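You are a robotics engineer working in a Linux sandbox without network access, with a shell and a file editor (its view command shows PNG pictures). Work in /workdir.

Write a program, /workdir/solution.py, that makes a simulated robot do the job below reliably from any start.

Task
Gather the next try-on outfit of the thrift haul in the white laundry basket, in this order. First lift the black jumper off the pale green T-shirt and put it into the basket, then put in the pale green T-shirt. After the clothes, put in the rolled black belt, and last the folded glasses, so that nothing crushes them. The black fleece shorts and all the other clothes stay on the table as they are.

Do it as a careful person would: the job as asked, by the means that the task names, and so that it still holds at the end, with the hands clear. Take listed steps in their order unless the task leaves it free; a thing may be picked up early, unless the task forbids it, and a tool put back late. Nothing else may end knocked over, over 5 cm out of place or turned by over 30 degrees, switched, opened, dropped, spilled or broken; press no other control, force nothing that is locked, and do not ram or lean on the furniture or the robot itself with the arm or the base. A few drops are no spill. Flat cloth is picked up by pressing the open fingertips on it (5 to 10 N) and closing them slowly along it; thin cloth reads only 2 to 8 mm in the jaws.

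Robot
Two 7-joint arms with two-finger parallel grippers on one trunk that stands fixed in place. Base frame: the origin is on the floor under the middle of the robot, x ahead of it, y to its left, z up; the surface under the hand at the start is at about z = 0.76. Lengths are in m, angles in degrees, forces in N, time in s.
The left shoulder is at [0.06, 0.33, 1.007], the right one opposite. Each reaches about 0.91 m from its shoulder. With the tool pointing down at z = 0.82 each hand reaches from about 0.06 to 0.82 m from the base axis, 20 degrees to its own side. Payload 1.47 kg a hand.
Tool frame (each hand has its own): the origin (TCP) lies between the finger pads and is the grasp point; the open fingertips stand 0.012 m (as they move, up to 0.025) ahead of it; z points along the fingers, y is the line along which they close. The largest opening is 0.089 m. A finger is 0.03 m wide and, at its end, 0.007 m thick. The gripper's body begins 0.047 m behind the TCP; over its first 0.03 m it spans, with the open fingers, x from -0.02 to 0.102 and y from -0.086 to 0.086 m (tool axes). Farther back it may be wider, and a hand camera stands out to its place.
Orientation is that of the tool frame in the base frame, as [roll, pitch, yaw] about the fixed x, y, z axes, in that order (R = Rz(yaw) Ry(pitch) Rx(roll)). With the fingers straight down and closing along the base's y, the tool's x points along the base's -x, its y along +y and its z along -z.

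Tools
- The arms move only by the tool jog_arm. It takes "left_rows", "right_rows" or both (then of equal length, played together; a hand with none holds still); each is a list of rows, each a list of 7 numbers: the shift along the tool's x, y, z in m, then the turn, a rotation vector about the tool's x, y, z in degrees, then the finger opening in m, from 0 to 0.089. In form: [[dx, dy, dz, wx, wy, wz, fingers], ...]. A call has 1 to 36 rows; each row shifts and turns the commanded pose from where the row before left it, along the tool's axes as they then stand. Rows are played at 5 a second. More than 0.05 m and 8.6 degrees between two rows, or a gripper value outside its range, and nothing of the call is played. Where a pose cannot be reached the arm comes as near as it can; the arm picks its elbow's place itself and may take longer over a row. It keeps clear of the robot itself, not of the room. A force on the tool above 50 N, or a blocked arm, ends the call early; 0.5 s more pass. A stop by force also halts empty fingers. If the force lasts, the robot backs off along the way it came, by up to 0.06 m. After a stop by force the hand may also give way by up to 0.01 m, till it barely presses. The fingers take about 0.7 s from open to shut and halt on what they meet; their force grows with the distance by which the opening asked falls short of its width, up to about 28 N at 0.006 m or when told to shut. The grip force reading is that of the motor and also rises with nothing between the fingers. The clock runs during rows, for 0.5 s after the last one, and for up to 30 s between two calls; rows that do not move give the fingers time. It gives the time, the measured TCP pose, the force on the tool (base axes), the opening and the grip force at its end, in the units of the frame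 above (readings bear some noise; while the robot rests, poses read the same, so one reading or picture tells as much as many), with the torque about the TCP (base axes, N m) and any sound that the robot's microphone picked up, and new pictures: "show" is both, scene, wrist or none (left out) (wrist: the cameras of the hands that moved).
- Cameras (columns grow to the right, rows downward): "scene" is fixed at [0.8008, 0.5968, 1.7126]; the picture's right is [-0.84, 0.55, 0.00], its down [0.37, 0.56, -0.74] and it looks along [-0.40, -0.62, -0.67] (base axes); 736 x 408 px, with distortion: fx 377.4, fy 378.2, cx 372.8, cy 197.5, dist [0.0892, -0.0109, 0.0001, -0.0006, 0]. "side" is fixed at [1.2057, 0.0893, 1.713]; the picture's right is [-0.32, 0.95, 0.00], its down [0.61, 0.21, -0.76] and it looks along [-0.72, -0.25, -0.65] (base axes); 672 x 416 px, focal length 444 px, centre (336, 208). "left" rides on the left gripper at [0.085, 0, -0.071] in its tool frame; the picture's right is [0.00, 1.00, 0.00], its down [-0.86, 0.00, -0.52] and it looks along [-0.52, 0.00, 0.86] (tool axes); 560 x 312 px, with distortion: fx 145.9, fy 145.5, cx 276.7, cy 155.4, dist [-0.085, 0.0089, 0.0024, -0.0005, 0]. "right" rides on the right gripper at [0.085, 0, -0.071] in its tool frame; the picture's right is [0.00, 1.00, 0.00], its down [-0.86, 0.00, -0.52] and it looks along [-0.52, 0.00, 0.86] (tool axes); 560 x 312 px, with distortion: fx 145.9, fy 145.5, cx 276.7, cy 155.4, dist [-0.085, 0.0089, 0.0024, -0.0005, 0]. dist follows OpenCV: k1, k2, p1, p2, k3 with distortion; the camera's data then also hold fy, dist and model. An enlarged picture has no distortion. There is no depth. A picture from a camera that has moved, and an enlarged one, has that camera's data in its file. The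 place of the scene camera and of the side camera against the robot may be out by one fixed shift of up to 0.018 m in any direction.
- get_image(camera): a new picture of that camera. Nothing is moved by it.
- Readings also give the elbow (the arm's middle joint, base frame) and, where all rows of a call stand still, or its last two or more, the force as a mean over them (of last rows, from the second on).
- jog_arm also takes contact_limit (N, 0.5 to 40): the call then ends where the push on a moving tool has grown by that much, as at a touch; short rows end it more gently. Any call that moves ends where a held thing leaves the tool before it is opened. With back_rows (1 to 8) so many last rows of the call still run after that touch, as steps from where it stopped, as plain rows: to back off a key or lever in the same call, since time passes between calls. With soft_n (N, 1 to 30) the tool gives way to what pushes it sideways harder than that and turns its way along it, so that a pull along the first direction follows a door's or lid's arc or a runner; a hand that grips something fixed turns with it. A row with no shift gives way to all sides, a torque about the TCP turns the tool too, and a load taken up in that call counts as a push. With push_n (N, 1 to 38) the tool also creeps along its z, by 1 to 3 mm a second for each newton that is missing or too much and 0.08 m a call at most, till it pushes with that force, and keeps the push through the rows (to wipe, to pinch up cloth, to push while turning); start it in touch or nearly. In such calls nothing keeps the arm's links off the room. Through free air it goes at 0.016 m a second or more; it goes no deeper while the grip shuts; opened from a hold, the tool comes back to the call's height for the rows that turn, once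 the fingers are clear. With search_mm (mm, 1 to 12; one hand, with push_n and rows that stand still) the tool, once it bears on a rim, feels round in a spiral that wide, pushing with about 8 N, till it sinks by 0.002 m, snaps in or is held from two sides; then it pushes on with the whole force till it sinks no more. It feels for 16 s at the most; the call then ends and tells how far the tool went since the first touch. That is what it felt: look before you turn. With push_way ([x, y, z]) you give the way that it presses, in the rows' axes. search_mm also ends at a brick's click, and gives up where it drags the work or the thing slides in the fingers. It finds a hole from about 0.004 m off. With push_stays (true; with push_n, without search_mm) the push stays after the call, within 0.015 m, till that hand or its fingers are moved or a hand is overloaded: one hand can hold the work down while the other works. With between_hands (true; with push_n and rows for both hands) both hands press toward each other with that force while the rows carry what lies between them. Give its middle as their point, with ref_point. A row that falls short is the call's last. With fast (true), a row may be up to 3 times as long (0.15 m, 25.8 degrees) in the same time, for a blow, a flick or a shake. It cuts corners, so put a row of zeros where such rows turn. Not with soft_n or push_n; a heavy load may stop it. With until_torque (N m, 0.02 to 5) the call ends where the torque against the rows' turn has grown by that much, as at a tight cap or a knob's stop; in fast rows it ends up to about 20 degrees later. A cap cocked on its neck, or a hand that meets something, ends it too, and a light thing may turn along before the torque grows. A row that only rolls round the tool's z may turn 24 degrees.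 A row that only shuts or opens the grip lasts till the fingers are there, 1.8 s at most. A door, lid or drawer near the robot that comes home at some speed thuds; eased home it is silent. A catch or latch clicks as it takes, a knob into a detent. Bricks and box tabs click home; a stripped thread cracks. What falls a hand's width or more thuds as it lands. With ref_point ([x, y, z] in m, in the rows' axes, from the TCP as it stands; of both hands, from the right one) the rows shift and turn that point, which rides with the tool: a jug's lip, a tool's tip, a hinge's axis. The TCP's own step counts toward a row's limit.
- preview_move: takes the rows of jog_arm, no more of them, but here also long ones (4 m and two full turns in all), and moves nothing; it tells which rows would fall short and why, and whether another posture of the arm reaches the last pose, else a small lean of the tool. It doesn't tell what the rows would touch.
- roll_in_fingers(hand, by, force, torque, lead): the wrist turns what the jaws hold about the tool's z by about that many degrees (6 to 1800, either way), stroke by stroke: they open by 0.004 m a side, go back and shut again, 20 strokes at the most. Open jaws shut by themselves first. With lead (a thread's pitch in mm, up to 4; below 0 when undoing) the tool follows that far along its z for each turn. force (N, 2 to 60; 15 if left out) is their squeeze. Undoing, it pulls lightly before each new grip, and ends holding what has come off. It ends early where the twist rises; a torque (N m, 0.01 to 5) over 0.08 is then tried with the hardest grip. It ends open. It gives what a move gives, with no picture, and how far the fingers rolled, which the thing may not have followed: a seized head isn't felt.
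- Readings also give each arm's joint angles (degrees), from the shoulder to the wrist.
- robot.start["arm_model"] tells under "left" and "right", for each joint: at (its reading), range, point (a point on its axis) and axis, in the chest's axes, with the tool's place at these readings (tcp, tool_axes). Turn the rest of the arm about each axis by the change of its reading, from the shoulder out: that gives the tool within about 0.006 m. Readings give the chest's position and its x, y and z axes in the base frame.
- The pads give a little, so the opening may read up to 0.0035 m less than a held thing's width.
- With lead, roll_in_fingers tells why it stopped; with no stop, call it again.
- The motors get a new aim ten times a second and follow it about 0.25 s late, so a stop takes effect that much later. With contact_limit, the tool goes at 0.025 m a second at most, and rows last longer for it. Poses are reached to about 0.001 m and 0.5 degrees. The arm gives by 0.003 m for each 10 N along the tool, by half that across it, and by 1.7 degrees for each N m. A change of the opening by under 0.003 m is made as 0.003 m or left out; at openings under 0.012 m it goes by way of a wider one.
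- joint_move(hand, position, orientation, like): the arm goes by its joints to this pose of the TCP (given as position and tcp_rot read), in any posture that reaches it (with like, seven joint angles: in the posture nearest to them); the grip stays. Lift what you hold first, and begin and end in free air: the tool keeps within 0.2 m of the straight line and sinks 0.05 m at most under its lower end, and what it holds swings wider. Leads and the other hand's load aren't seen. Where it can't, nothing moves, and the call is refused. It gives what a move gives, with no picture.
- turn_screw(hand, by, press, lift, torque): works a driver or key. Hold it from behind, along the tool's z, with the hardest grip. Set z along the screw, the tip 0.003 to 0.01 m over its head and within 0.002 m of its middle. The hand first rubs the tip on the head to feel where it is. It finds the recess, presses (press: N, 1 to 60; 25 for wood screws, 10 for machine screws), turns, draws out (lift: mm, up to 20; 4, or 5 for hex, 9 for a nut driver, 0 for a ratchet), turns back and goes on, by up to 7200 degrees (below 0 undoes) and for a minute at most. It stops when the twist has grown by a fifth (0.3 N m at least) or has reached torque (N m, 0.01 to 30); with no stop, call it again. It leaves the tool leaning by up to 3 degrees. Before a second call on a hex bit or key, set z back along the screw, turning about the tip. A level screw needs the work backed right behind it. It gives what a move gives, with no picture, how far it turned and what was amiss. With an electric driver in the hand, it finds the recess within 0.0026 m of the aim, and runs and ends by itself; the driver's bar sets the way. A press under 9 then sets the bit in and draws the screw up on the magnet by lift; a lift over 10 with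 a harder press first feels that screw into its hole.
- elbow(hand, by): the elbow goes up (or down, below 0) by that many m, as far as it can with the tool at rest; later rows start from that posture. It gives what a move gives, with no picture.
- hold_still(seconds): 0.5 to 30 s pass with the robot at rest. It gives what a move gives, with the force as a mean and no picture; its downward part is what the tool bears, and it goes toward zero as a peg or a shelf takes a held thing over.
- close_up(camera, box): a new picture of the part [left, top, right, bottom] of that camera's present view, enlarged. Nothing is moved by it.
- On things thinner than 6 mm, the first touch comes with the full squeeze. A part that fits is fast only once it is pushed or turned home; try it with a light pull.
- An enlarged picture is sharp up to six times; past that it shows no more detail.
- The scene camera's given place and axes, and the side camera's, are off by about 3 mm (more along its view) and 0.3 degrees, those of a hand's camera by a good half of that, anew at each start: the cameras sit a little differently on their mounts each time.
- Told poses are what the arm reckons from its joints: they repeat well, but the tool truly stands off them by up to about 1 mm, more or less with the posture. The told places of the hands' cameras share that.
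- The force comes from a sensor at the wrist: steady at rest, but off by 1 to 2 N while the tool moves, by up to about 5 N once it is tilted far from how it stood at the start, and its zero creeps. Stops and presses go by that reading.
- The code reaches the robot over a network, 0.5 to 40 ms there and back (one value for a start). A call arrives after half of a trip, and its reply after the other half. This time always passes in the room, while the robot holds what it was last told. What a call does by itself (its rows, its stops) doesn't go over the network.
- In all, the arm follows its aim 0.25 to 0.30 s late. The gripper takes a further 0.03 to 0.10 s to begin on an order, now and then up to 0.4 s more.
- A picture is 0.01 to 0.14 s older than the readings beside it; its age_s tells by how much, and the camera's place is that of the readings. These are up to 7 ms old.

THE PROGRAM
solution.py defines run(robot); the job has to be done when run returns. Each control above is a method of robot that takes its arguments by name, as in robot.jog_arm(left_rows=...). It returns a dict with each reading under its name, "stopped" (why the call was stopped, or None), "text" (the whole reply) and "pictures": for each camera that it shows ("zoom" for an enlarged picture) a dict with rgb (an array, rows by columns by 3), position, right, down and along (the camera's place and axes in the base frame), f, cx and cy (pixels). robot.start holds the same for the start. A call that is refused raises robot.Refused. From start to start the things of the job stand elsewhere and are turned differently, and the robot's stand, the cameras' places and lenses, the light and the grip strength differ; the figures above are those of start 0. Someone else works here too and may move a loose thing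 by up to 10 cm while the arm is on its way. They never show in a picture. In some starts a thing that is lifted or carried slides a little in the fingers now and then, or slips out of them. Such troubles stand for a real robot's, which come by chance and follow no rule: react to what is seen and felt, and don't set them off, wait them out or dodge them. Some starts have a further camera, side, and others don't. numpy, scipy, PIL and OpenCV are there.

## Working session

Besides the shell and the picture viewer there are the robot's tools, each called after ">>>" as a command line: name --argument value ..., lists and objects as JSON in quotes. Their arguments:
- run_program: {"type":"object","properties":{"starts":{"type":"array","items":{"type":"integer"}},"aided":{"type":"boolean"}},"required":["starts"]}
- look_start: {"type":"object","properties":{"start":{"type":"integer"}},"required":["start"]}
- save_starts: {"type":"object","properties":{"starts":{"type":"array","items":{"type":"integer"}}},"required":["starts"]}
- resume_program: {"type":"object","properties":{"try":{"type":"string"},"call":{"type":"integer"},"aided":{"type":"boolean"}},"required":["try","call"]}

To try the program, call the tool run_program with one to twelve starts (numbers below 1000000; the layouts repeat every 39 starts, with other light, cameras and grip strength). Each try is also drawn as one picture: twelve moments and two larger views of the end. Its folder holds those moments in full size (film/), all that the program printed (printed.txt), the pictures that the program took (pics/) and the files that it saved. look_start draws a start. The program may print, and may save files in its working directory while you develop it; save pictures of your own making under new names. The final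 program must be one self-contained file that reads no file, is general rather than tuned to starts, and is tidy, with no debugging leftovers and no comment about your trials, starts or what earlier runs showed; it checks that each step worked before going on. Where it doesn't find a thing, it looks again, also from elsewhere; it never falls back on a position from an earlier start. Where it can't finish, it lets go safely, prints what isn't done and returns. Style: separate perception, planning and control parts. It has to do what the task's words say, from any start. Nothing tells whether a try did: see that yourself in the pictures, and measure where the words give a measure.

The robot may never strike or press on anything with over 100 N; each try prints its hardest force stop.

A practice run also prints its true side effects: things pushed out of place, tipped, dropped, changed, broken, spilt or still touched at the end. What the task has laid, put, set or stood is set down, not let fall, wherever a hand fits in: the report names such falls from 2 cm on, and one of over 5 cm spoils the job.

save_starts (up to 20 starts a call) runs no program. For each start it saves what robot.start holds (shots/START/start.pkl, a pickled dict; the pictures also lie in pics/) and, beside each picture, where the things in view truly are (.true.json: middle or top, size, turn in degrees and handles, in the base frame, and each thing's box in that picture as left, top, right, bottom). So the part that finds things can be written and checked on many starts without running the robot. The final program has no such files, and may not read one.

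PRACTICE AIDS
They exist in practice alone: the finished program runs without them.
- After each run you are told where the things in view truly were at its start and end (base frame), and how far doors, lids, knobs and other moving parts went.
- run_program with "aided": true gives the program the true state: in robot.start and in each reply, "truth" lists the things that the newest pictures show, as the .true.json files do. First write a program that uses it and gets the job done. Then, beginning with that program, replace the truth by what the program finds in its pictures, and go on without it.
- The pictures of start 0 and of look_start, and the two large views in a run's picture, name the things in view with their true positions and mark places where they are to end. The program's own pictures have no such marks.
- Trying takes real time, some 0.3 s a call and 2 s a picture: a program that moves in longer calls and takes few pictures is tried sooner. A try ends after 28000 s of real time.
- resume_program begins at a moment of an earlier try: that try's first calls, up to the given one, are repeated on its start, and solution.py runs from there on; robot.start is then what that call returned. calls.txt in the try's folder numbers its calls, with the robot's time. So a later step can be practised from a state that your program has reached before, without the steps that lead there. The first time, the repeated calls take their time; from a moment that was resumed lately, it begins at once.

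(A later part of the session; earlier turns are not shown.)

View /workdir/out/a.png

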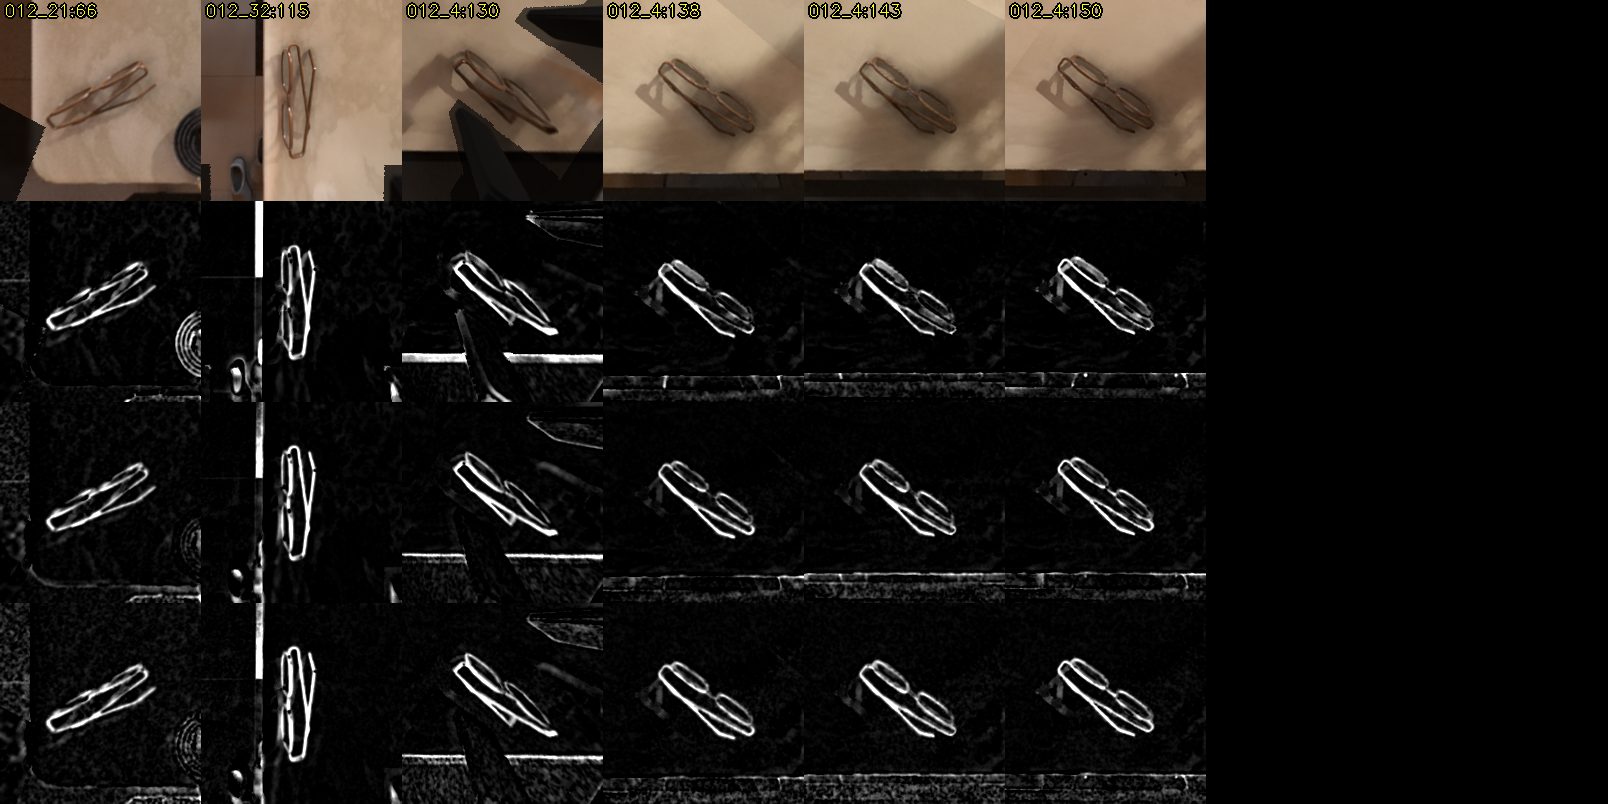

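```bash
cd /workdir; wc -l src/*.py dev/*.py
```

```text
    57 src/00_head.py
   244 src/10_arm.py
   135 src/20_view.py
    77 src/25_basket.py
   152 src/30_cloth.py
   114 src/35_small.py
   310 src/50_plan.py
   221 src/60_control.py
   399 src/70_job.py
    62 dev/aided.py
    65 dev/base.py
     8 dev/calls.py
    35 dev/cases.py
     5 dev/ed.py
    21 dev/exp_belt.py
    19 dev/exp_jm.py
    20 dev/gaps.py
     2 dev/ids.py
    45 dev/lib.py
    11 dev/m.py
    11 dev/mont.py
     4 dev/only_small.py
    23 dev/plan_test.py
    11 dev/pp.py
    25 dev/spy.py
    41 dev/trace.py
  2117 total
```

```bash
cd /workdir; cat src/00_head.py src/10_arm.py src/20_view.py src/25_basket.py
```

```text
"""Gather a jumper, a T-shirt, a rolled belt and folded glasses in a laundry basket.

Parts: geometry and models, perception, planning, control, and the job itself.
Lengths are in m, forces in N and angles in degrees, all in the robot's base frame.
"""
import itertools
from dataclasses import dataclass

import cv2
import numpy as np
from scipy import ndimage, optimize
from scipy.spatial.transform import Rotation

HANDS = ("left", "right")
OTHER = {"left": "right", "right": "left"}
OWN_SIDE = {"left": 1.0, "right": -1.0}
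UP = np.array([0.0, 0.0, 1.0])
TABLE_Z = 0.76
WIDE_OPEN = 0.089


# ---------------------------------------------------------------------------
# Geometry and models
# ---------------------------------------------------------------------------

def turn_z(angle):
    c, s = np.cos(np.radians(angle)), np.sin(np.radians(angle))
    return np.array([[c, -s, 0.0], [s, c, 0.0], [0.0, 0.0, 1.0]])


def turn_y(angle):
    c, s = np.cos(np.radians(angle)), np.sin(np.radians(angle))
    return np.array([[c, 0.0, s], [0.0, 1.0, 0.0], [-s, 0.0, c]])


def heading(angle):
    """Level unit vector(s) at that angle from the base's x."""
    angle = np.radians(angle)
    return np.stack([np.cos(angle), np.sin(angle)], axis=-1)


def bearing(vector):
    return float(np.degrees(np.arctan2(vector[1], vector[0])))


def wrapped(angle, period=360.0):
    return (angle + period / 2) % period - period / 2


def at_height(xy, z):
    xy = np.asarray(xy, float)[..., :2]
    return np.concatenate([xy, np.broadcast_to(np.asarray(z, float)[..., None], xy.shape[:-1] + (1,))], axis=-1)


def distance(a, b):
    """Level distance between two points."""
    return float(np.hypot(a[0] - b[0], a[1] - b[1]))


@dataclass
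class Stance:
    """A pose with the elbow up: the fingers lean away from the shoulder, and roll is the last joint's angle."""

    point: np.ndarray
    lean: float = 0.0
    roll: float = 0.0


class ArmModel:
    """Kinematics of one arm, and spheres that cover its links and its gripper."""

    LONGEST = 0.638        # shoulder to wrist, a little short of a straight elbow
    WELL_BENT = 0.612      # shoulder to wrist, with the elbow clearly bent
    SHORTEST = 0.165       # shoulder to wrist, a little short of a folded elbow
    TOOL_LENGTH = 0.247    # wrist to TCP, along the fingers
    WRIST_OFFSET = 0.076   # wrist to TCP, across the fingers

    def __init__(self, hand, start):
        model = start["arm_model"][hand]
        origin, axes = np.array(start["chest position"]), np.array(start["chest axes"])
        self.hand = hand
        self.at = np.array(model["at"])
        self.range = np.array(model["range"])
        self.points = origin + np.array(model["point"]) @ axes
        self.axes = np.array(model["axis"]) @ axes
        self.axes /= np.linalg.norm(self.axes, axis=1, keepdims=True)
        self.tcp = origin + np.array(model["tcp"]) @ axes
        self.tool = Rotation.from_matrix((np.array(model["tool_axes"]) @ axes).T).as_matrix()
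        self.shoulder = self.points[0]
        self._cross = np.array([np.cross(np.eye(3), axis) for axis in self.axes])
        self._cover()

    def _cover(self):
        p, a = self.points, -OWN_SIDE[self.hand] * self.axes
        upper = (p[2] - p[1]) / np.linalg.norm(p[2] - p[1])
        fore = a[4] * np.sign(a[4] @ (p[4] - p[3]))
        wrist_top = self.tcp - self.TOOL_LENGTH * self.tool[:, 2]

        def tool(x, y, z):
            return self.tcp + self.tool @ [x, y, z]

        chains = [
            (1, 0.048, [p[1], p[1] + 0.075 * a[1], p[1] + 0.075 * a[1] + 0.10 * upper, p[1] + 0.12 * upper]),
            (2, 0.046, [p[1] + 0.13 * upper, p[1] + 0.21 * upper, p[3], p[3] - 0.03 * a[3]]),
            (3, 0.046, [p[3] - 0.03 * a[3], p[3] - 0.075 * a[3], p[4] - 0.26 * fore - 0.05 * a[3],
                        p[4] - 0.24 * fore]),
            (4, 0.040, [p[4] - 0.23 * fore, p[4] - 0.15 * fore, p[4] - 0.08 * fore - 0.05 * a[5],
                        p[4] - 0.05 * a[5], p[4] + 0.01 * a[5]]),
            (5, 0.042, [p[4], wrist_top, tool(0, 0, -0.16)]),
            (6, 0.045, [tool(0, 0, -0.16), tool(0, 0, -0.10)]),
            (6, 0.025, [tool(0, -0.062, -0.065), tool(0, 0.062, -0.065)]),
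            (6, 0.030, [tool(-0.025, 0, -0.09), tool(0.075, 0, -0.085)]),
            (6, 0.016, [tool(0, -0.05, -0.03), tool(0, -0.045, 0.0)]),
            (6, 0.016, [tool(0, 0.05, -0.03), tool(0, 0.045, 0.0)]),
        ]
        spheres = []
        for link, radius, chain in chains:
            for first, last in zip(chain, chain[1:]):
                count = int(np.linalg.norm(last - first) / 0.025) + 2
                spheres += [(link, radius, centre) for centre in np.linspace(first, last, count)]
        self.sphere_link, self.sphere_radius, self._centres = (np.array(column) for column in zip(*spheres))

    def _links(self, joints):
        """Rotation and shift of every link from the model's posture, for rows of joint angles."""
        change = np.radians(np.atleast_2d(joints) - self.at)[..., None, None]
        own = np.eye(3) + np.sin(change) * self._cross + (1 - np.cos(change)) * (self._cross @ self._cross)
        own_shift = self.points - np.einsum("njab,jb->nja", own, self.points)
        turns, shifts = own.copy(), own_shift.copy()
        for j in range(1, 7):
            turns[:, j] = turns[:, j - 1] @ own[:, j]
            shifts[:, j] = shifts[:, j - 1] + np.einsum("nab,nb->na", turns[:, j - 1], own_shift[:, j])
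        return turns, shifts

    def spheres(self, joints):
        turns, shifts = self._links(joints)
        link = self.sphere_link
        return np.einsum("nsab,sb->nsa", turns[:, link], self._centres) + shifts[:, link]

    def forward(self, joints):
        """TCP and tool axes for rows of joint angles."""
        turns, shifts = self._links(joints)
        return turns[:, 6] @ self.tcp + shifts[:, 6], turns[:, 6] @ self.tool

    def polar(self, points):
        """Bearing, level distance and height of points, seen from the shoulder."""
        offset = np.asarray(points, float) - self.shoulder
        return (np.degrees(np.arctan2(offset[..., 1], offset[..., 0])),
                np.hypot(offset[..., 0], offset[..., 1]), offset[..., 2])

    def wrist(self, points, lean):
        """Place of the wrist in the arm's upright plane, with the fingers leaning outward by lean."""
        _, out, up = self.polar(points)
        s, c = np.sin(np.radians(lean)), np.cos(np.radians(lean))
        return (out - self.TOOL_LENGTH * s - self.WRIST_OFFSET * c,
                up + self.TOOL_LENGTH * c - self.WRIST_OFFSET * s)

    def fitting_lean(self, points, wish=0.0):
        """The lean nearest to the wish at which the elbow is neither stretched nor folded shut."""
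        _, out, up = self.polar(points)
        far, tool = np.hypot(out, up), np.hypot(self.TOOL_LENGTH, self.WRIST_OFFSET)
        in_line = np.degrees(np.arctan2(out, -up) - np.arctan2(self.WRIST_OFFSET, self.TOOL_LENGTH))

        def swing(span):
            return np.degrees(np.arccos(np.clip((far ** 2 + tool ** 2 - span ** 2) / (2 * far * tool), -1, 1)))

        return np.clip(wish, in_line - swing(self.LONGEST), in_line - swing(self.SHORTEST))

    def ceiling(self, points):
        """The greatest height that the TCP reaches above points."""
        reach = self.LONGEST + np.hypot(self.TOOL_LENGTH, self.WRIST_OFFSET) - 0.003
        return self.shoulder[2] + np.sqrt(np.maximum(reach ** 2 - self.polar(points)[1] ** 2, 0))

    def place(self, angle, out, z):
        """The point at a bearing and a level distance from the shoulder, at height z."""
        return at_height(self.shoulder[:2] + np.asarray(out)[..., None] * heading(angle), z)

    def stance(self, point, lean=0.0, roll=0.0):
        point = np.asarray(point, float)
        return Stance(point, float(self.fitting_lean(point, lean)), float(roll))

    def drawn_in(self, stance):
        """The same stance, or one a little nearer the shoulder if the elbow would be almost straight."""
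        out, up = self.wrist(stance.point, stance.lean)
        excess = 1 - self.WELL_BENT / np.hypot(out, up)
        if excess <= 0:
            return stance
        angle, far, _ = self.polar(stance.point)
        return Stance(self.place(angle, far - excess * out, stance.point[2] - excess * up), stance.lean, stance.roll)

    def sweep(self, first, last, step=0.04, turn=7.0):
        """Points, leans and rolls of the way round the shoulder from one stance to another."""
        ends = np.array([[*self.polar(s.point)[:2], s.point[2], s.lean, s.roll] for s in (first, last)])
        fine = np.linspace(ends[0], ends[1], 200)
        points = self.place(*fine[:, :3].T)
        leans = self.fitting_lean(points, fine[:, 3])
        turning = np.hypot(np.abs(np.diff(fine[:, 0])) + np.abs(np.diff(fine[:, 4])), np.diff(leans))
        effort = np.maximum(np.linalg.norm(np.diff(points, axis=0), axis=1) / step, turning / turn)
        effort = np.concatenate([[0.0], np.cumsum(effort + 1e-9)])
        marks = np.linspace(0, effort[-1], int(np.ceil(effort[-1])) + 1)[1:]
        table = np.column_stack([points, leans, fine[:, 4]])
        table = np.column_stack([np.interp(marks, effort, column) for column in table.T])
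        return table[:, :3], table[:, 3], table[:, 4]

    def upright_joints(self, points, lean, roll):
        """Joint angles of the elbow-up posture; NaN where the pose is out of reach."""
        out, up = self.wrist(points, lean)
        upper, fore = np.hypot(0.293, 0.0525), np.hypot(0.3425, 0.0775)
        upper_set, fore_set = np.degrees(np.arctan2(0.0525, 0.293)), np.degrees(np.arctan2(0.0775, 0.3425))
        cosine = (out ** 2 + up ** 2 - upper ** 2 - fore ** 2) / (2 * upper * fore)
        bend = np.arccos(np.where(np.abs(cosine) < 1, cosine, np.nan))
        pitch = np.arctan2(out, up) - np.arctan2(fore * np.sin(bend), upper + fore * np.cos(bend))
        second, fourth = np.degrees(pitch) - upper_set, np.degrees(bend) + upper_set + fore_set
        first = -OWN_SIDE[self.hand] * self.polar(points)[0]
        joints = np.stack(np.broadcast_arrays(first, second, 0.0, fourth, 0.0, 180 - second - fourth - lean, roll), -1)
        within = np.all((joints > self.range[:, 0] + 3) & (joints < self.range[:, 1] - 3), axis=-1)
        return np.where(within[..., None], joints, np.nan)

    def orientation(self, point, lean, roll):
        """Tool axes of the elbow-up posture; at roll 0 the camera is on the side away from the shoulder."""
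        spin = OWN_SIDE[self.hand] * (roll + 180.0)
        return turn_z(self.polar(point)[0]) @ turn_y(-lean) @ turn_z(spin) @ np.diag([-1.0, 1.0, -1.0])

    def roll_for(self, point, closing):
        """The roll at which the tool's y has that bearing."""
        return wrapped(OWN_SIDE[self.hand] * (closing - 90.0 - self.polar(point)[0]) - 180.0)


@dataclass
class Basket:
    """The laundry basket: a tapered tub with rounded corners and a flat rim."""

    centre: np.ndarray
    yaw: float

    RIM_Z = TABLE_Z + 0.27
    FLOOR_Z = TABLE_Z + 0.007
    RIM = (0.290, 0.195, 0.100)      # half length, half width, corner radius
    MOUTH = (0.268, 0.173, 0.078)
    FLOOR = (0.230, 0.135, 0.070)

    def to_base(self, local):
        return np.asarray(local) @ turn_z(self.yaw)[:2, :2].T + self.centre

    def to_local(self, points):
        return (np.asarray(points, float)[..., :2] - self.centre) @ turn_z(self.yaw)[:2, :2]

    def outside(self, points, shape):
        """Level distance of points beyond a rounded rectangle round the basket's middle; negative within."""
        half_length, half_width, radius = shape
        local = np.abs(self.to_local(points))
        x, y = local[..., 0] - half_length + radius, local[..., 1] - half_width + radius
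        return np.hypot(np.maximum(x, 0), np.maximum(y, 0)) + np.minimum(np.maximum(x, y), 0) - radius

    def outline(self, shape):
        """Points round such a rectangle, about 0.01 m apart, with the bearings of their outward normals."""
        half_length, half_width, radius = shape
        corners = np.array([[1, 1], [-1, 1], [-1, -1], [1, -1]]) * [half_length - radius, half_width - radius]
        centres, normals = [], []
        for i, corner in enumerate(corners):
            straight = np.linspace(corner, corners[(i + 1) % 4], 19 if i % 2 else 38, endpoint=False)
            centres += [corner] * 14 + list(straight)
            normals += list(np.linspace(90 * i, 90 * i + 90, 14, endpoint=False)) + [90 * i + 90] * len(straight)
        return self.to_base(np.array(centres) + radius * heading(normals)), np.array(normals) + self.yaw

    def screens(self, eye, points):
        """Whether the basket stands between an eye and low points."""
        screened = np.zeros(points.shape[:-1], bool)
        for share in (0.1, 0.4, 0.7, 1.0):
            z = self.FLOOR_Z + share * (self.RIM_Z - self.FLOOR_Z)
            crossing = points + (eye - points) * np.clip((z - points[..., 2:]) / (eye[2] - points[..., 2:]), 0, 1)
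            screened |= self.outside(crossing, np.add(self.FLOOR, share * np.subtract(self.RIM, self.FLOOR))) < 0.008
        return screened

    def gap(self, points):
        """Distance of points from the basket's walls and rim."""
        z = points[..., 2]
        share = np.clip((z - self.FLOOR_Z) / (self.RIM_Z - self.FLOOR_Z), 0, 1)
        wall_shape = [low + share * (high - low) for low, high in zip(self.FLOOR, self.MOUTH)]
        wall = np.hypot(self.outside(points, wall_shape), np.maximum(z - self.RIM_Z, 0))
        beside = np.maximum(np.maximum(self.outside(points, self.RIM), -self.outside(points, self.MOUTH)), 0)
        return np.minimum(wall, np.hypot(beside, np.maximum(np.abs(z - self.RIM_Z + 0.01) - 0.01, 0)))


@dataclass
class Pinch:
    """A place where cloth may be pinched, with the wished bearing of the closing line."""

    point: np.ndarray
    closing: float
    cost: float = 0.0
    leeway: float = 90.0


@dataclass
class Sighting:
    """A small thing on the table: its middle, and the bearing of its length (glasses) or buckle (belt)."""

    xy: np.ndarray
    angle: float = None
    score: float = 0.0
    on_edge: bool = False


# ---------------------------------------------------------------------------
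# Perception
# ---------------------------------------------------------------------------

class View:
    """One picture with its camera, and the part of it that the robot itself leaves free."""

    def __init__(self, picture, on_hand=True):
        self.rgb = np.asarray(picture["rgb"], np.float32)
        self.on_hand = on_hand
        self.position = np.array(picture["position"], float)
        self.axes = np.array([picture["right"], picture["down"], picture["along"]], float)
        self.focal = np.array([picture["f"], picture.get("fy", picture["f"])], float)
        self.centre = np.array([picture["cx"], picture["cy"]], float)
        self.dist = np.array(picture.get("dist", np.zeros(5)), float)
        self.size = np.array(self.rgb.shape[1::-1])
        self.free = np.ones(self.rgb.shape[:2], np.uint8)

    def depth(self, points):
        return (np.asarray(points, float) - self.position) @ self.axes[2]

    def project(self, points):
        """Pixels of base points, and which of them fall in the picture."""
        local = (np.asarray(points, float) - self.position) @ self.axes.T
        depth = np.maximum(local[..., 2], 1e-3)
        x, y = np.clip(local[..., 0] / depth, -4, 4), np.clip(local[..., 1] / depth, -4, 4)
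        k1, k2, p1, p2, k3 = self.dist
        r2 = x * x + y * y
        scale = 1 + r2 * (k1 + r2 * (k2 + r2 * k3))
        pixels = np.stack([x * scale + 2 * p1 * x * y + p2 * (r2 + 2 * x * x),
                           y * scale + p1 * (r2 + 2 * y * y) + 2 * p2 * x * y], axis=-1) * self.focal + self.centre
        inside = (local[..., 2] > 0.02) & np.all((pixels > 1) & (pixels < self.size - 2), axis=-1)
        return pixels, inside

    def hide(self, body):
        """Marks the pixels that a convex body covers, given points on its outline."""
        body = body[self.depth(body) > 0.01]
        if len(body) > 2:
            pixels = np.clip(self.project(body)[0], -5000, 5000).astype(np.int32)
            cv2.fillConvexPoly(self.free, cv2.convexHull(pixels), 0)

    def hide_spheres(self, centres, radii):
        rays = centres - self.position
        rays /= np.linalg.norm(rays, axis=1, keepdims=True)
        first = np.cross(rays, self.axes[1] + 0.1 * self.axes[0])
        first /= np.linalg.norm(first, axis=1, keepdims=True)
        rings = heading(np.arange(0, 360, 36)) @ np.stack([first, np.cross(rays, first)], axis=1)
        for outline in centres[:, None] + radii[:, None, None] * rings:
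            self.hide(outline)

    def hide_gripper(self, tcp, tool, opening):
        """Marks the body and the fingers of the gripper that this camera rides on."""
        half = opening / 2
        boxes = [((-0.03, 0.034), (-0.041, 0.041), (-0.10, -0.047))]
        for side in (-1, 1):
            boxes.append(((-0.018, 0.018), (side * (half - 0.002), side * (half + 0.012)), (-0.03, 0.030 - 0.3 * half)))
            boxes.append(((-0.018, 0.020), (side * 0.6 * half, side * (half + 0.022)), (-0.08, -0.018)))
        for box in boxes:
            self.hide(tcp + np.array(list(itertools.product(*box))) @ tool.T)

    def sample(self, points):
        """Colours at a grid of base points, and where they can be trusted."""
        pixels, inside = self.project(points)
        pixels = pixels.astype(np.float32)
        free = cv2.remap(self.free, pixels, None, cv2.INTER_NEAREST)
        return cv2.remap(self.rgb, pixels, None, cv2.INTER_LINEAR, borderMode=cv2.BORDER_REPLICATE), inside & (free > 0)


def disc(radius):
    """A round kernel; its radius is in cells."""
    span = np.arange(-int(radius), int(radius) + 1)
    return (np.hypot(span[:, None], span) <= radius).astype(np.uint8)


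class Map:
    """What views show on a level plane, as a grid whose rows run along x and whose columns run along y."""

    def __init__(self, views, centre, half, z, pitch):
        steps = np.arange(-int(half / pitch), int(half / pitch) + 1) * pitch
        self.pitch = pitch
        self.xy = np.stack(np.meshgrid(steps + centre[0], steps + centre[1], indexing="ij"), axis=-1)
        self.rgb, self.seen = views[0].sample(at_height(self.xy, z))
        for view in views[1:]:
            rgb, seen = view.sample(at_height(self.xy, z))
            self.rgb[seen] = rgb[seen]
            self.seen |= seen

    def smooth(self, image, length):
        return cv2.GaussianBlur(np.asarray(image, np.float32), (0, 0), length / self.pitch)

    def logs(self, blur):
        """Logarithms of red, green and blue: in them, light and colour cast are plain offsets."""
        return np.moveaxis(np.log(self.smooth(self.rgb, blur) + 6.0), -1, 0)

    def inset(self, mask):
        """How far each cell lies within a mask."""
        return cv2.distanceTransform(np.asarray(mask, np.uint8), cv2.DIST_L2, 5) * self.pitch

    def opened(self, mask, radius):
        return cv2.morphologyEx(mask.astype(np.uint8), cv2.MORPH_OPEN, disc(radius / self.pitch)) > 0

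    def closed(self, mask, radius):
        return cv2.morphologyEx(mask.astype(np.uint8), cv2.MORPH_CLOSE, disc(radius / self.pitch)) > 0

    def area(self, mask):
        return float(np.count_nonzero(mask)) * self.pitch ** 2

    def patches(self, mask, least):
        """The connected parts of a mask with at least that area, the largest first."""
        labels, count = ndimage.label(mask)
        sizes = np.bincount(labels.ravel(), minlength=count + 1)[1:] * self.pitch ** 2
        return [labels == i + 1 for i in np.argsort(-sizes) if sizes[i] >= least]

    def at(self, image, xy):
        """Values of an image on this grid at base points."""
        cells = np.moveaxis((np.asarray(xy, float) - self.xy[0, 0]) / self.pitch, -1, 0)
        return ndimage.map_coordinates(np.asarray(image, np.float32), cells.reshape(2, -1), order=1).reshape(cells.shape[1:])

    def mean(self, image, kernel):
        """The mean of an image's seen cells under a kernel, and the share of the kernel that is seen."""
        kernel = kernel.astype(np.float32) / kernel.sum()
        share = cv2.filter2D(self.seen.astype(np.float32), -1, kernel, borderType=cv2.BORDER_CONSTANT)
        total = cv2.filter2D((image * self.seen).astype(np.float32), -1, kernel, borderType=cv2.BORDER_CONSTANT)
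        return total / np.maximum(share, 0.02), share

    def offsets(self, half):
        """Base offsets of the cells of a square kernel."""
        steps = np.arange(-int(half / self.pitch), int(half / self.pitch) + 1) * self.pitch
        return np.stack(np.meshgrid(steps, steps, indexing="ij"), axis=-1)

    def peak(self, score):
        cell = np.unravel_index(np.argmax(score), score.shape)
        return self.xy[cell], float(score[cell])


# -- the basket ---------------------------------------------------------------

def edge_field(chart, blur, faint=5.0):
    """Edges as vectors of their doubled bearing, no longer than 1, so that light and dark sides count alike."""
    logs = chart.logs(blur)
    along_x, along_y = (gradient / chart.pitch for gradient in np.gradient(logs, axis=(1, 2)))
    field = np.stack([(along_x ** 2 - along_y ** 2).mean(0), (2 * along_x * along_y).mean(0)])
    return field / (np.hypot(*field) + faint ** 2) * (chart.inset(chart.seen) > 3 * blur)


def rim_points(basket):
    """Points along both edges of the rim, with the doubled bearings of their normals."""
    points, normals = (np.concatenate(part) for part in zip(basket.outline(Basket.RIM), basket.outline(Basket.MOUTH)))
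    return points, heading(2 * normals).T


def search_basket(views, near, span):
    """The poses within span of a place at which the rim lies best on the edges of all views."""
    charts = [Map([view], near, span + 0.36, Basket.RIM_Z, 0.005) for view in views]
    chart = charts[0]
    field = sum(np.array([each.smooth(part, 0.004 if view.on_hand else 0.008) for part in edge_field(each, 0.004)])
                for view, each in zip(views, charts))
    allowed = np.abs(chart.xy - near[:2]).max(axis=-1) <= span
    middle, found = int(0.35 / chart.pitch), []
    for yaw in np.arange(0.0, 180.0, 3.0):
        points, normals = rim_points(Basket(np.zeros(2), yaw))
        cells = tuple(np.round(points / chart.pitch).astype(int).T + middle)
        score = 0.0
        for part, weights in zip(field, normals):
            kernel = np.zeros((2 * middle + 1,) * 2, np.float32)
            np.add.at(kernel, cells, weights)
            score = score + cv2.filter2D(part, -1, kernel, borderType=cv2.BORDER_CONSTANT)
        centre, value = chart.peak(np.where(allowed, score, -np.inf))
        found.append((value, Basket(centre, yaw)))
    return [basket for _, basket in sorted(found, key=lambda each: -each[0])[:4]]


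def find_basket(views, near, span):
    """The basket, and how well its rim fits from 0 to 1; the last fit prefers the hands' cameras, which are exact."""
    guesses = search_basket(views, near, span)
    charts = [Map([view], guesses[0].centre, 0.45, Basket.RIM_Z, 0.003)
              for view in [view for view in views if view.on_hand] or views]
    fields = [edge_field(chart, 0.003) for chart in charts]
    field = np.array([charts[0].smooth(part, 0.002) for part in sum(fields)])

    def misfit(pose):
        points, normals = rim_points(Basket(pose[:2], pose[2]))
        return -np.mean(sum(charts[0].at(part, points) * weights for part, weights in zip(field, normals)))

    simplex = np.vstack([np.zeros(3), np.diag([0.008, 0.008, 2.0])])
    best = min((optimize.minimize(misfit, pose, method="Nelder-Mead",
                                  options={"initial_simplex": pose + simplex, "xatol": 1e-3, "fatol": 1e-3})
                for pose in np.array([[*guess.centre, guess.yaw] for guess in guesses])), key=lambda fit: fit.fun)
    basket = Basket(best.x[:2], float(best.x[2]))
    seen = sum(chart.at(chart.seen, rim_points(basket)[0]).mean() for chart in charts)
    return basket, float(-best.fun / max(seen, 0.7))


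class BasketWatch:
    """Follows the basket with the fixed cameras. They are off by a steady shift, so they tell just how it has moved."""

    GOOD_FIT = 0.52

    def __init__(self, basket, views):
        self.origin = basket
        fits = {camera: find_basket([view], basket.centre, 0.06) for camera, view in views.items() if not view.on_hand}
        self.seen_as = {camera: seen for camera, (seen, fit) in fits.items() if fit > self.GOOD_FIT}

    def place(self, camera, view, near):
        """Where the basket stands by that camera's view; None if too much of it is hidden."""
        (seen, fit), before = find_basket([view], near, 0.15), self.seen_as[camera]
        if fit < self.GOOD_FIT:
            return None
        return Basket(self.origin.centre + seen.centre - before.centre,
                      self.origin.yaw + wrapped(seen.yaw - before.yaw, 180.0))
```

```bash
cd /workdir; cat src/30_cloth.py src/35_small.py
```

```text
# -- the clothes --------------------------------------------------------------

class Colours:
    """A map sorted by colour. Colours are taken against the table's own, which undoes light and colour cast."""

    def __init__(self, view, centre, half, z, pitch=0.004):
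        self.chart = chart = Map([view], centre, half, z, pitch)
        red, green, blue = chart.logs(0.003) - self.table_logs(view)[:, None, None]
        light, over_red, over_blue = (red + green + blue) / 3, green - red, green - blue
        self.black = chart.seen & (light < -1.0)
        self.green = (chart.seen & (light > -0.9) & (over_red > 0.06) & (over_blue < 0.5)
                      & (over_red + 0.6 * over_blue > 0.115))
        self.bare = chart.seen & (light > -0.7) & (np.abs(over_red) < 0.15) & (np.abs(over_blue) < 0.25) & ~self.green

    @staticmethod
    def table_logs(view):
        """The prevailing light colour in front of the robot."""
        chart = Map([view], (0.58, -0.08), 0.40, TABLE_Z, 0.008)
        logs = chart.logs(0.004)[:, chart.seen] if chart.seen.any() else np.log(view.rgb.reshape(-1, 3).T + 6.0)
        logs = logs[:, logs.mean(axis=0) >= np.percentile(logs.mean(axis=0), 45)]
        return np.median(logs - logs.mean(axis=0), axis=1) + np.median(logs.mean(axis=0))


def pinches_on(chart, cloth, middle, z, margin=0.045):
    """Places well within a piece of cloth, the nearer its middle the better; the jaws close across its length."""
    inset = chart.inset(cloth)
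    spread = np.cov(chart.xy[cloth].T)
    across = bearing(np.linalg.eigh(spread)[1][:, 0])
    sparse = np.zeros_like(cloth)
    sparse[::4, ::4] = True
    chosen = sparse & (inset >= min(margin, 0.7 * inset.max()))
    costs = (np.linalg.norm(chart.xy[chosen] - middle, axis=1) / 0.05) ** 2
    order = np.argsort(costs)[:70]
    return [Pinch(at_height(xy, z), across, cost) for xy, cost in zip(chart.xy[chosen][order], costs[order])]


class Pile:
    """Finds the two garments on the table, and tells the jumper from the other black clothes."""

    CENTRE, HALF = (0.62, 0.0), 0.62

    def __init__(self):
        self.others = None       # the other black clothes, as the first look showed them
        self.place = None        # where the jumper lay on the T-shirt
        self.outline = None      # points round the part of the table that the two covered
        self.touched = False

    def forget_if_untouched(self):
        if not self.touched:
            self.others = None

    def _sort(self, view, basket):
        colours = Colours(view, self.CENTRE, self.HALF, TABLE_Z + 0.03)
        chart = colours.chart
        on_table = (chart.xy[..., 0] > 0.22) & ~basket.screens(view.position, at_height(chart.xy, TABLE_Z + 0.03))
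        return chart, chart.opened(colours.black & on_table, 0.02), chart.opened(colours.green & on_table, 0.007)

    def jumper(self, view, basket):
        chart, black, green = self._sort(view, basket)
        if self.others is None:
            return self._first_look(chart, black, green)
        cloth = chart.patches(chart.opened(black & ~self.others, 0.046), 0.02)
        cloth = [patch for patch in cloth if chart.xy[patch][:, 0].mean() > 0.3]
        if not cloth:
            return []
        return pinches_on(chart, cloth[0], chart.xy[cloth[0]].mean(axis=0), TABLE_Z + 0.04)

    def _first_look(self, chart, black, green):
        """The jumper is the black cloth by the green; the rest of the black reaches away to one side of it."""
        black = chart.opened(black, 0.046)
        beside_black = chart.inset(~black) < 0.03
        strips = [patch for patch in chart.patches(green, 0.001) if (patch & beside_black).any()]
        if not strips:
            return []
        from_green = chart.inset(~strips[0])
        heaps = [patch for patch in chart.patches(black, 0.04) if from_green[patch].min() < 0.03]
        if not heaps:
            return []
        heap = heaps[0]
        middle = chart.xy[heap & (from_green < 0.19)].mean(axis=0)
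        along = np.linalg.eigh(np.cov(chart.xy[heap].T))[1][:, 1]
        along *= np.sign(along @ (chart.xy[heap].mean(axis=0) - chart.xy[strips[0]].mean(axis=0)))
        beyond = (chart.xy - middle) @ along
        if chart.seen[np.linalg.norm(chart.xy - middle, axis=-1) < 0.16].mean() < 0.95:
            return []
        self.place = middle
        self.others = (beyond > 0.085) & (chart.inset(~heap) < 0.06)
        self.outline = chart.xy[(heap & (beyond < 0.085)) | strips[0]][::7]
        return [pinch for pinch in pinches_on(chart, heap, middle, TABLE_Z + 0.04, 0.07)
                if (pinch.point[:2] - middle) @ along < 0.025]

    def t_shirt(self, view, basket):
        chart, _, green = self._sort(view, basket)
        cloth = chart.patches(chart.opened(chart.closed(green, 0.012), 0.015), 0.008)
        if not cloth:
            return []
        return pinches_on(chart, cloth[0], chart.xy[cloth[0]].mean(axis=0), TABLE_Z + 0.015)

    def t_shirt_gone(self, views, basket):
        """Whether the table shows bare where the T-shirt lay, and no camera shows the T-shirt there."""
        bare, green = [0.0], [0.0]
        for view in views:
            colours = Colours(view, self.place, 0.08, TABLE_Z + 0.015)
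            visible = ~basket.screens(view.position, at_height(colours.chart.xy, TABLE_Z))
            bare.append(np.mean(colours.bare & visible))
            green.append(np.mean(colours.green))
        return max(bare) > 0.8 and max(green) < 0.1


def covers(view, point, colour):
    """Whether cloth of that colour lies all round a point, as far as the view shows it."""
    colours = Colours(view, point, 0.028, point[2])
    seen = colours.chart.seen
    return seen.mean() < 0.3 or getattr(colours, colour)[seen].mean() > 0.7


def free_places(view, known_table, basket):
    """Places with bare table all round them, between points that are known to be on the table."""
    colours = Colours(view, Pile.CENTRE, Pile.HALF, TABLE_Z)
    chart = colours.chart
    corners = np.vstack([known_table, basket.outline(Basket.FLOOR)[0]])
    table = np.zeros(chart.seen.shape, np.uint8)
    cells = ((corners - chart.xy[0, 0]) / chart.pitch)[:, ::-1].astype(np.int32)
    cv2.fillConvexPoly(table, cv2.convexHull(np.ascontiguousarray(cells)), 1)
    room = (chart.inset(colours.bare) > 0.085) & (chart.inset(table) > 0.05) & (basket.outside(chart.xy, Basket.RIM) > 0.1)
    return chart.xy[::5, ::5][room[::5, ::5]]


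def cloth_in_basket(view, basket, colour):
    """The area of one colour that shows within the basket, and pinches on what of it lies over the rim."""
    colours = Colours(view, basket.centre, 0.36, Basket.RIM_Z, 0.002)
    chart, cloth = colours.chart, getattr(colours, colour)
    within = chart.opened(cloth, 0.008) & (basket.outside(chart.xy, Basket.MOUTH) < 0)
    points, normals = basket.outline(np.mean([Basket.RIM, Basket.MOUTH], axis=0))
    covered = np.all([chart.at(cloth, points + step * heading(normals)) > 0.5 for step in (-0.006, 0.0, 0.006)], axis=0)
    width = ndimage.uniform_filter1d(covered.astype(float), 9, mode="wrap")
    over = np.flatnonzero(covered & np.roll(covered, 1))
    return chart.area(within), [Pinch(at_height(points[i], Basket.RIM_Z + 0.005), normals[i] + 90.0,
                                      6 * (width.max() - width[i]), leeway=25.0) for i in over]


def depths_in_heap(view, basket, spots):
    """How far within the outline of the clothes in the basket each spot lies; negative on the bare floor."""
    z = Basket.FLOOR_Z + 0.04
    colours = Colours(view, basket.centre, 0.32, z)
    chart = colours.chart
    at_rim = chart.xy + (view.position[:2] - chart.xy) * (Basket.RIM_Z - z) / (view.position[2] - z)
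    hidden = ~chart.seen | (basket.outside(at_rim, Basket.MOUTH) > 0)
    heap = chart.closed(chart.opened(colours.black | colours.green, 0.008) | hidden, 0.02)
    return chart.at(chart.inset(heap) - chart.inset(~heap), spots)


# -- the belt and the glasses -------------------------------------------------

BELT_RADIUS = 0.0415
BELT_TOP = TABLE_Z + 0.038


def hat(chart, image, radius, dark=True):
    """By how much things narrower than twice the radius are darker, or else lighter, than their surroundings."""
    return cv2.morphologyEx(np.asarray(image, np.float32), cv2.MORPH_BLACKHAT if dark else cv2.MORPH_TOPHAT,
                            disc(radius / chart.pitch))


def box_of(points):
    """Middle, length, width and bearing of the smallest rectangle round points."""
    middle, sides, angle = cv2.minAreaRect((1000 * points).astype(np.float32))
    return np.array(middle) / 1000, max(sides) / 1000, min(sides) / 1000, angle + (90.0 if sides[0] < sides[1] else 0.0)


def open_table(chart, views, basket):
    """Cells of a map that are seen, that lie in front of the robot and that the basket does not screen."""
    screened = basket.screens(views[0].position, at_height(chart.xy, TABLE_Z + 0.02))
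    return chart.seen & (chart.xy[..., 0] > 0.15) & ~screened


def find_belts(views, centre, half, basket):
    """Dark rings of windings of the roll's size, the likeliest first; failing those, a roll that stands on its edge."""
    chart = Map(views, centre, half, BELT_TOP, 0.0012)
    visible = open_table(chart, views, basket)
    if not visible.any():
        return []
    light = chart.logs(0.0007).mean(axis=0)
    dark = light < np.percentile(light[visible], 75) - 0.5
    offsets = chart.offsets(BELT_RADIUS + 0.003)
    radii, angles = np.linalg.norm(offsets, axis=-1), np.degrees(np.arctan2(offsets[..., 1], offsets[..., 0]))
    ring = (radii > 0.021) & (radii < BELT_RADIUS + 0.002)
    kernels = (np.moveaxis(heading(2 * angles), -1, 0) * ring / ring.sum()).astype(np.float32)
    field = edge_field(chart, 0.0007, 35.0)
    score = sum(cv2.filter2D(part.astype(np.float32), -1, kernel) for part, kernel in zip(field, kernels))
    score *= visible & (chart.mean(dark, ring)[0] > 0.6)
    found = []
    while score.max() > 0.33 and len(found) < 3:
        near, value = chart.peak(score)
        middle = middle_of_windings(chart, field, near)
        found.append(Sighting(middle, buckle_bearing(views, middle), value))
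        score[np.linalg.norm(chart.xy - near, axis=-1) < 0.07] = 0.0
    return found or rolls_on_edge(views, centre, half, basket)


def middle_of_windings(chart, field, near):
    """The point through which the normals of the windings pass."""
    offsets = chart.xy - near
    radii = np.linalg.norm(offsets, axis=-1)
    ring = (radii > 0.023) & (radii < BELT_RADIUS + 0.002)
    angles = np.degrees(np.arctan2(field[1][ring], field[0][ring])) / 2
    tangents = heading(angles + 90.0)
    misses = np.sum(tangents * offsets[ring], axis=1)
    shift = np.zeros(2)
    for _ in range(4):
        weights = np.hypot(*field[:, ring]) ** 2 / (1 + ((misses - tangents @ shift) / 0.004) ** 2)
        shift = np.linalg.lstsq(tangents * weights[:, None], misses * weights, rcond=None)[0]
    return near + shift


def rolls_on_edge(views, centre, half, basket):
    """Black bars as wide as the belt and as long as its roll, with the light table all round them."""
    chart = Map(views, centre, half, TABLE_Z + BELT_RADIUS, 0.003)
    visible = open_table(chart, views, basket)
    light = chart.logs(0.002).mean(axis=0)
    table = np.percentile(light[visible], 75) if visible.any() else -np.inf
    found = []
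    for blob in chart.patches(chart.opened((light < table - 0.8) & visible, 0.012), 0.0022):
        middle, length, width, angle = box_of(chart.xy[blob])
        gap = chart.inset(~blob)
        around = (gap > 0.015) & (gap < 0.035)
        if 0.07 < length < 0.11 and width < 0.068 and np.mean((visible & (light > table - 0.6))[around]) > 0.9:
            found.append(Sighting(middle, angle, 0.1, on_edge=True))
    return found


def buckle_bearing(views, middle):
    """The bearing in which thin golden or glinting bars stand out from the roll."""
    chart = Map(views, middle, 0.13, TABLE_Z + 0.02, 0.001)
    red, green, blue = chart.logs(0.0007)
    light = (red + green + blue) / 3
    bars = hat(chart, light, 0.003) + hat(chart, light, 0.003, dark=False) + hat(chart, green - blue, 0.003, dark=False)
    bars -= 2 * hat(chart, red - green, 0.003, dark=False)
    roll = chart.opened(chart.closed(light < np.percentile(light[chart.seen], 75) - 0.7, 0.003), 0.007)
    bars = chart.smooth(np.clip(bars, 0, 0.5) * (chart.inset(chart.seen & ~roll) > 0.003), 0.003)
    angles = np.arange(0.0, 360.0, 3.0)
    rays = middle + np.arange(0.052, 0.080, 0.002)[:, None, None] * heading(angles)
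    strength = ndimage.gaussian_filter1d(chart.at(bars, rays).mean(axis=0), 2.0, mode="wrap")
    return float(angles[np.argmax(strength)])


def find_glasses(views, centre, half, basket):
    """Clusters of thin brown lines on a light ground that have the size of folded glasses, the likeliest first."""
    chart = Map(views, centre, half, TABLE_Z + 0.025, 0.0015)
    visible = open_table(chart, views, basket)
    if not visible.any():
        return []
    red, green, blue = chart.logs(0.001)
    thin = hat(chart, blue, 0.006)
    brown = hat(chart, red - blue, 0.006, dark=False)
    light_ground = blue + thin > np.percentile(blue[visible], 75) - 0.65
    lines = (thin > 0.22) & (brown > 0.11) & light_ground & (chart.inset(visible) > 0.004)
    found = []
    for cluster in chart.patches(chart.closed(lines, 0.012), 0.0008):
        middle, length, width, angle = box_of(chart.xy[cluster & lines])
        if 0.085 < length < 0.18 and 0.018 < width < 0.085:
            score = chart.area(cluster & lines) / 0.0015 * np.exp(-((length - 0.14) / 0.05) ** 2)
            found.append(Sighting(middle, angle, score))
    return sorted((glasses for glasses in found if glasses.score > 0.15), key=lambda glasses: -glasses.score)
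```

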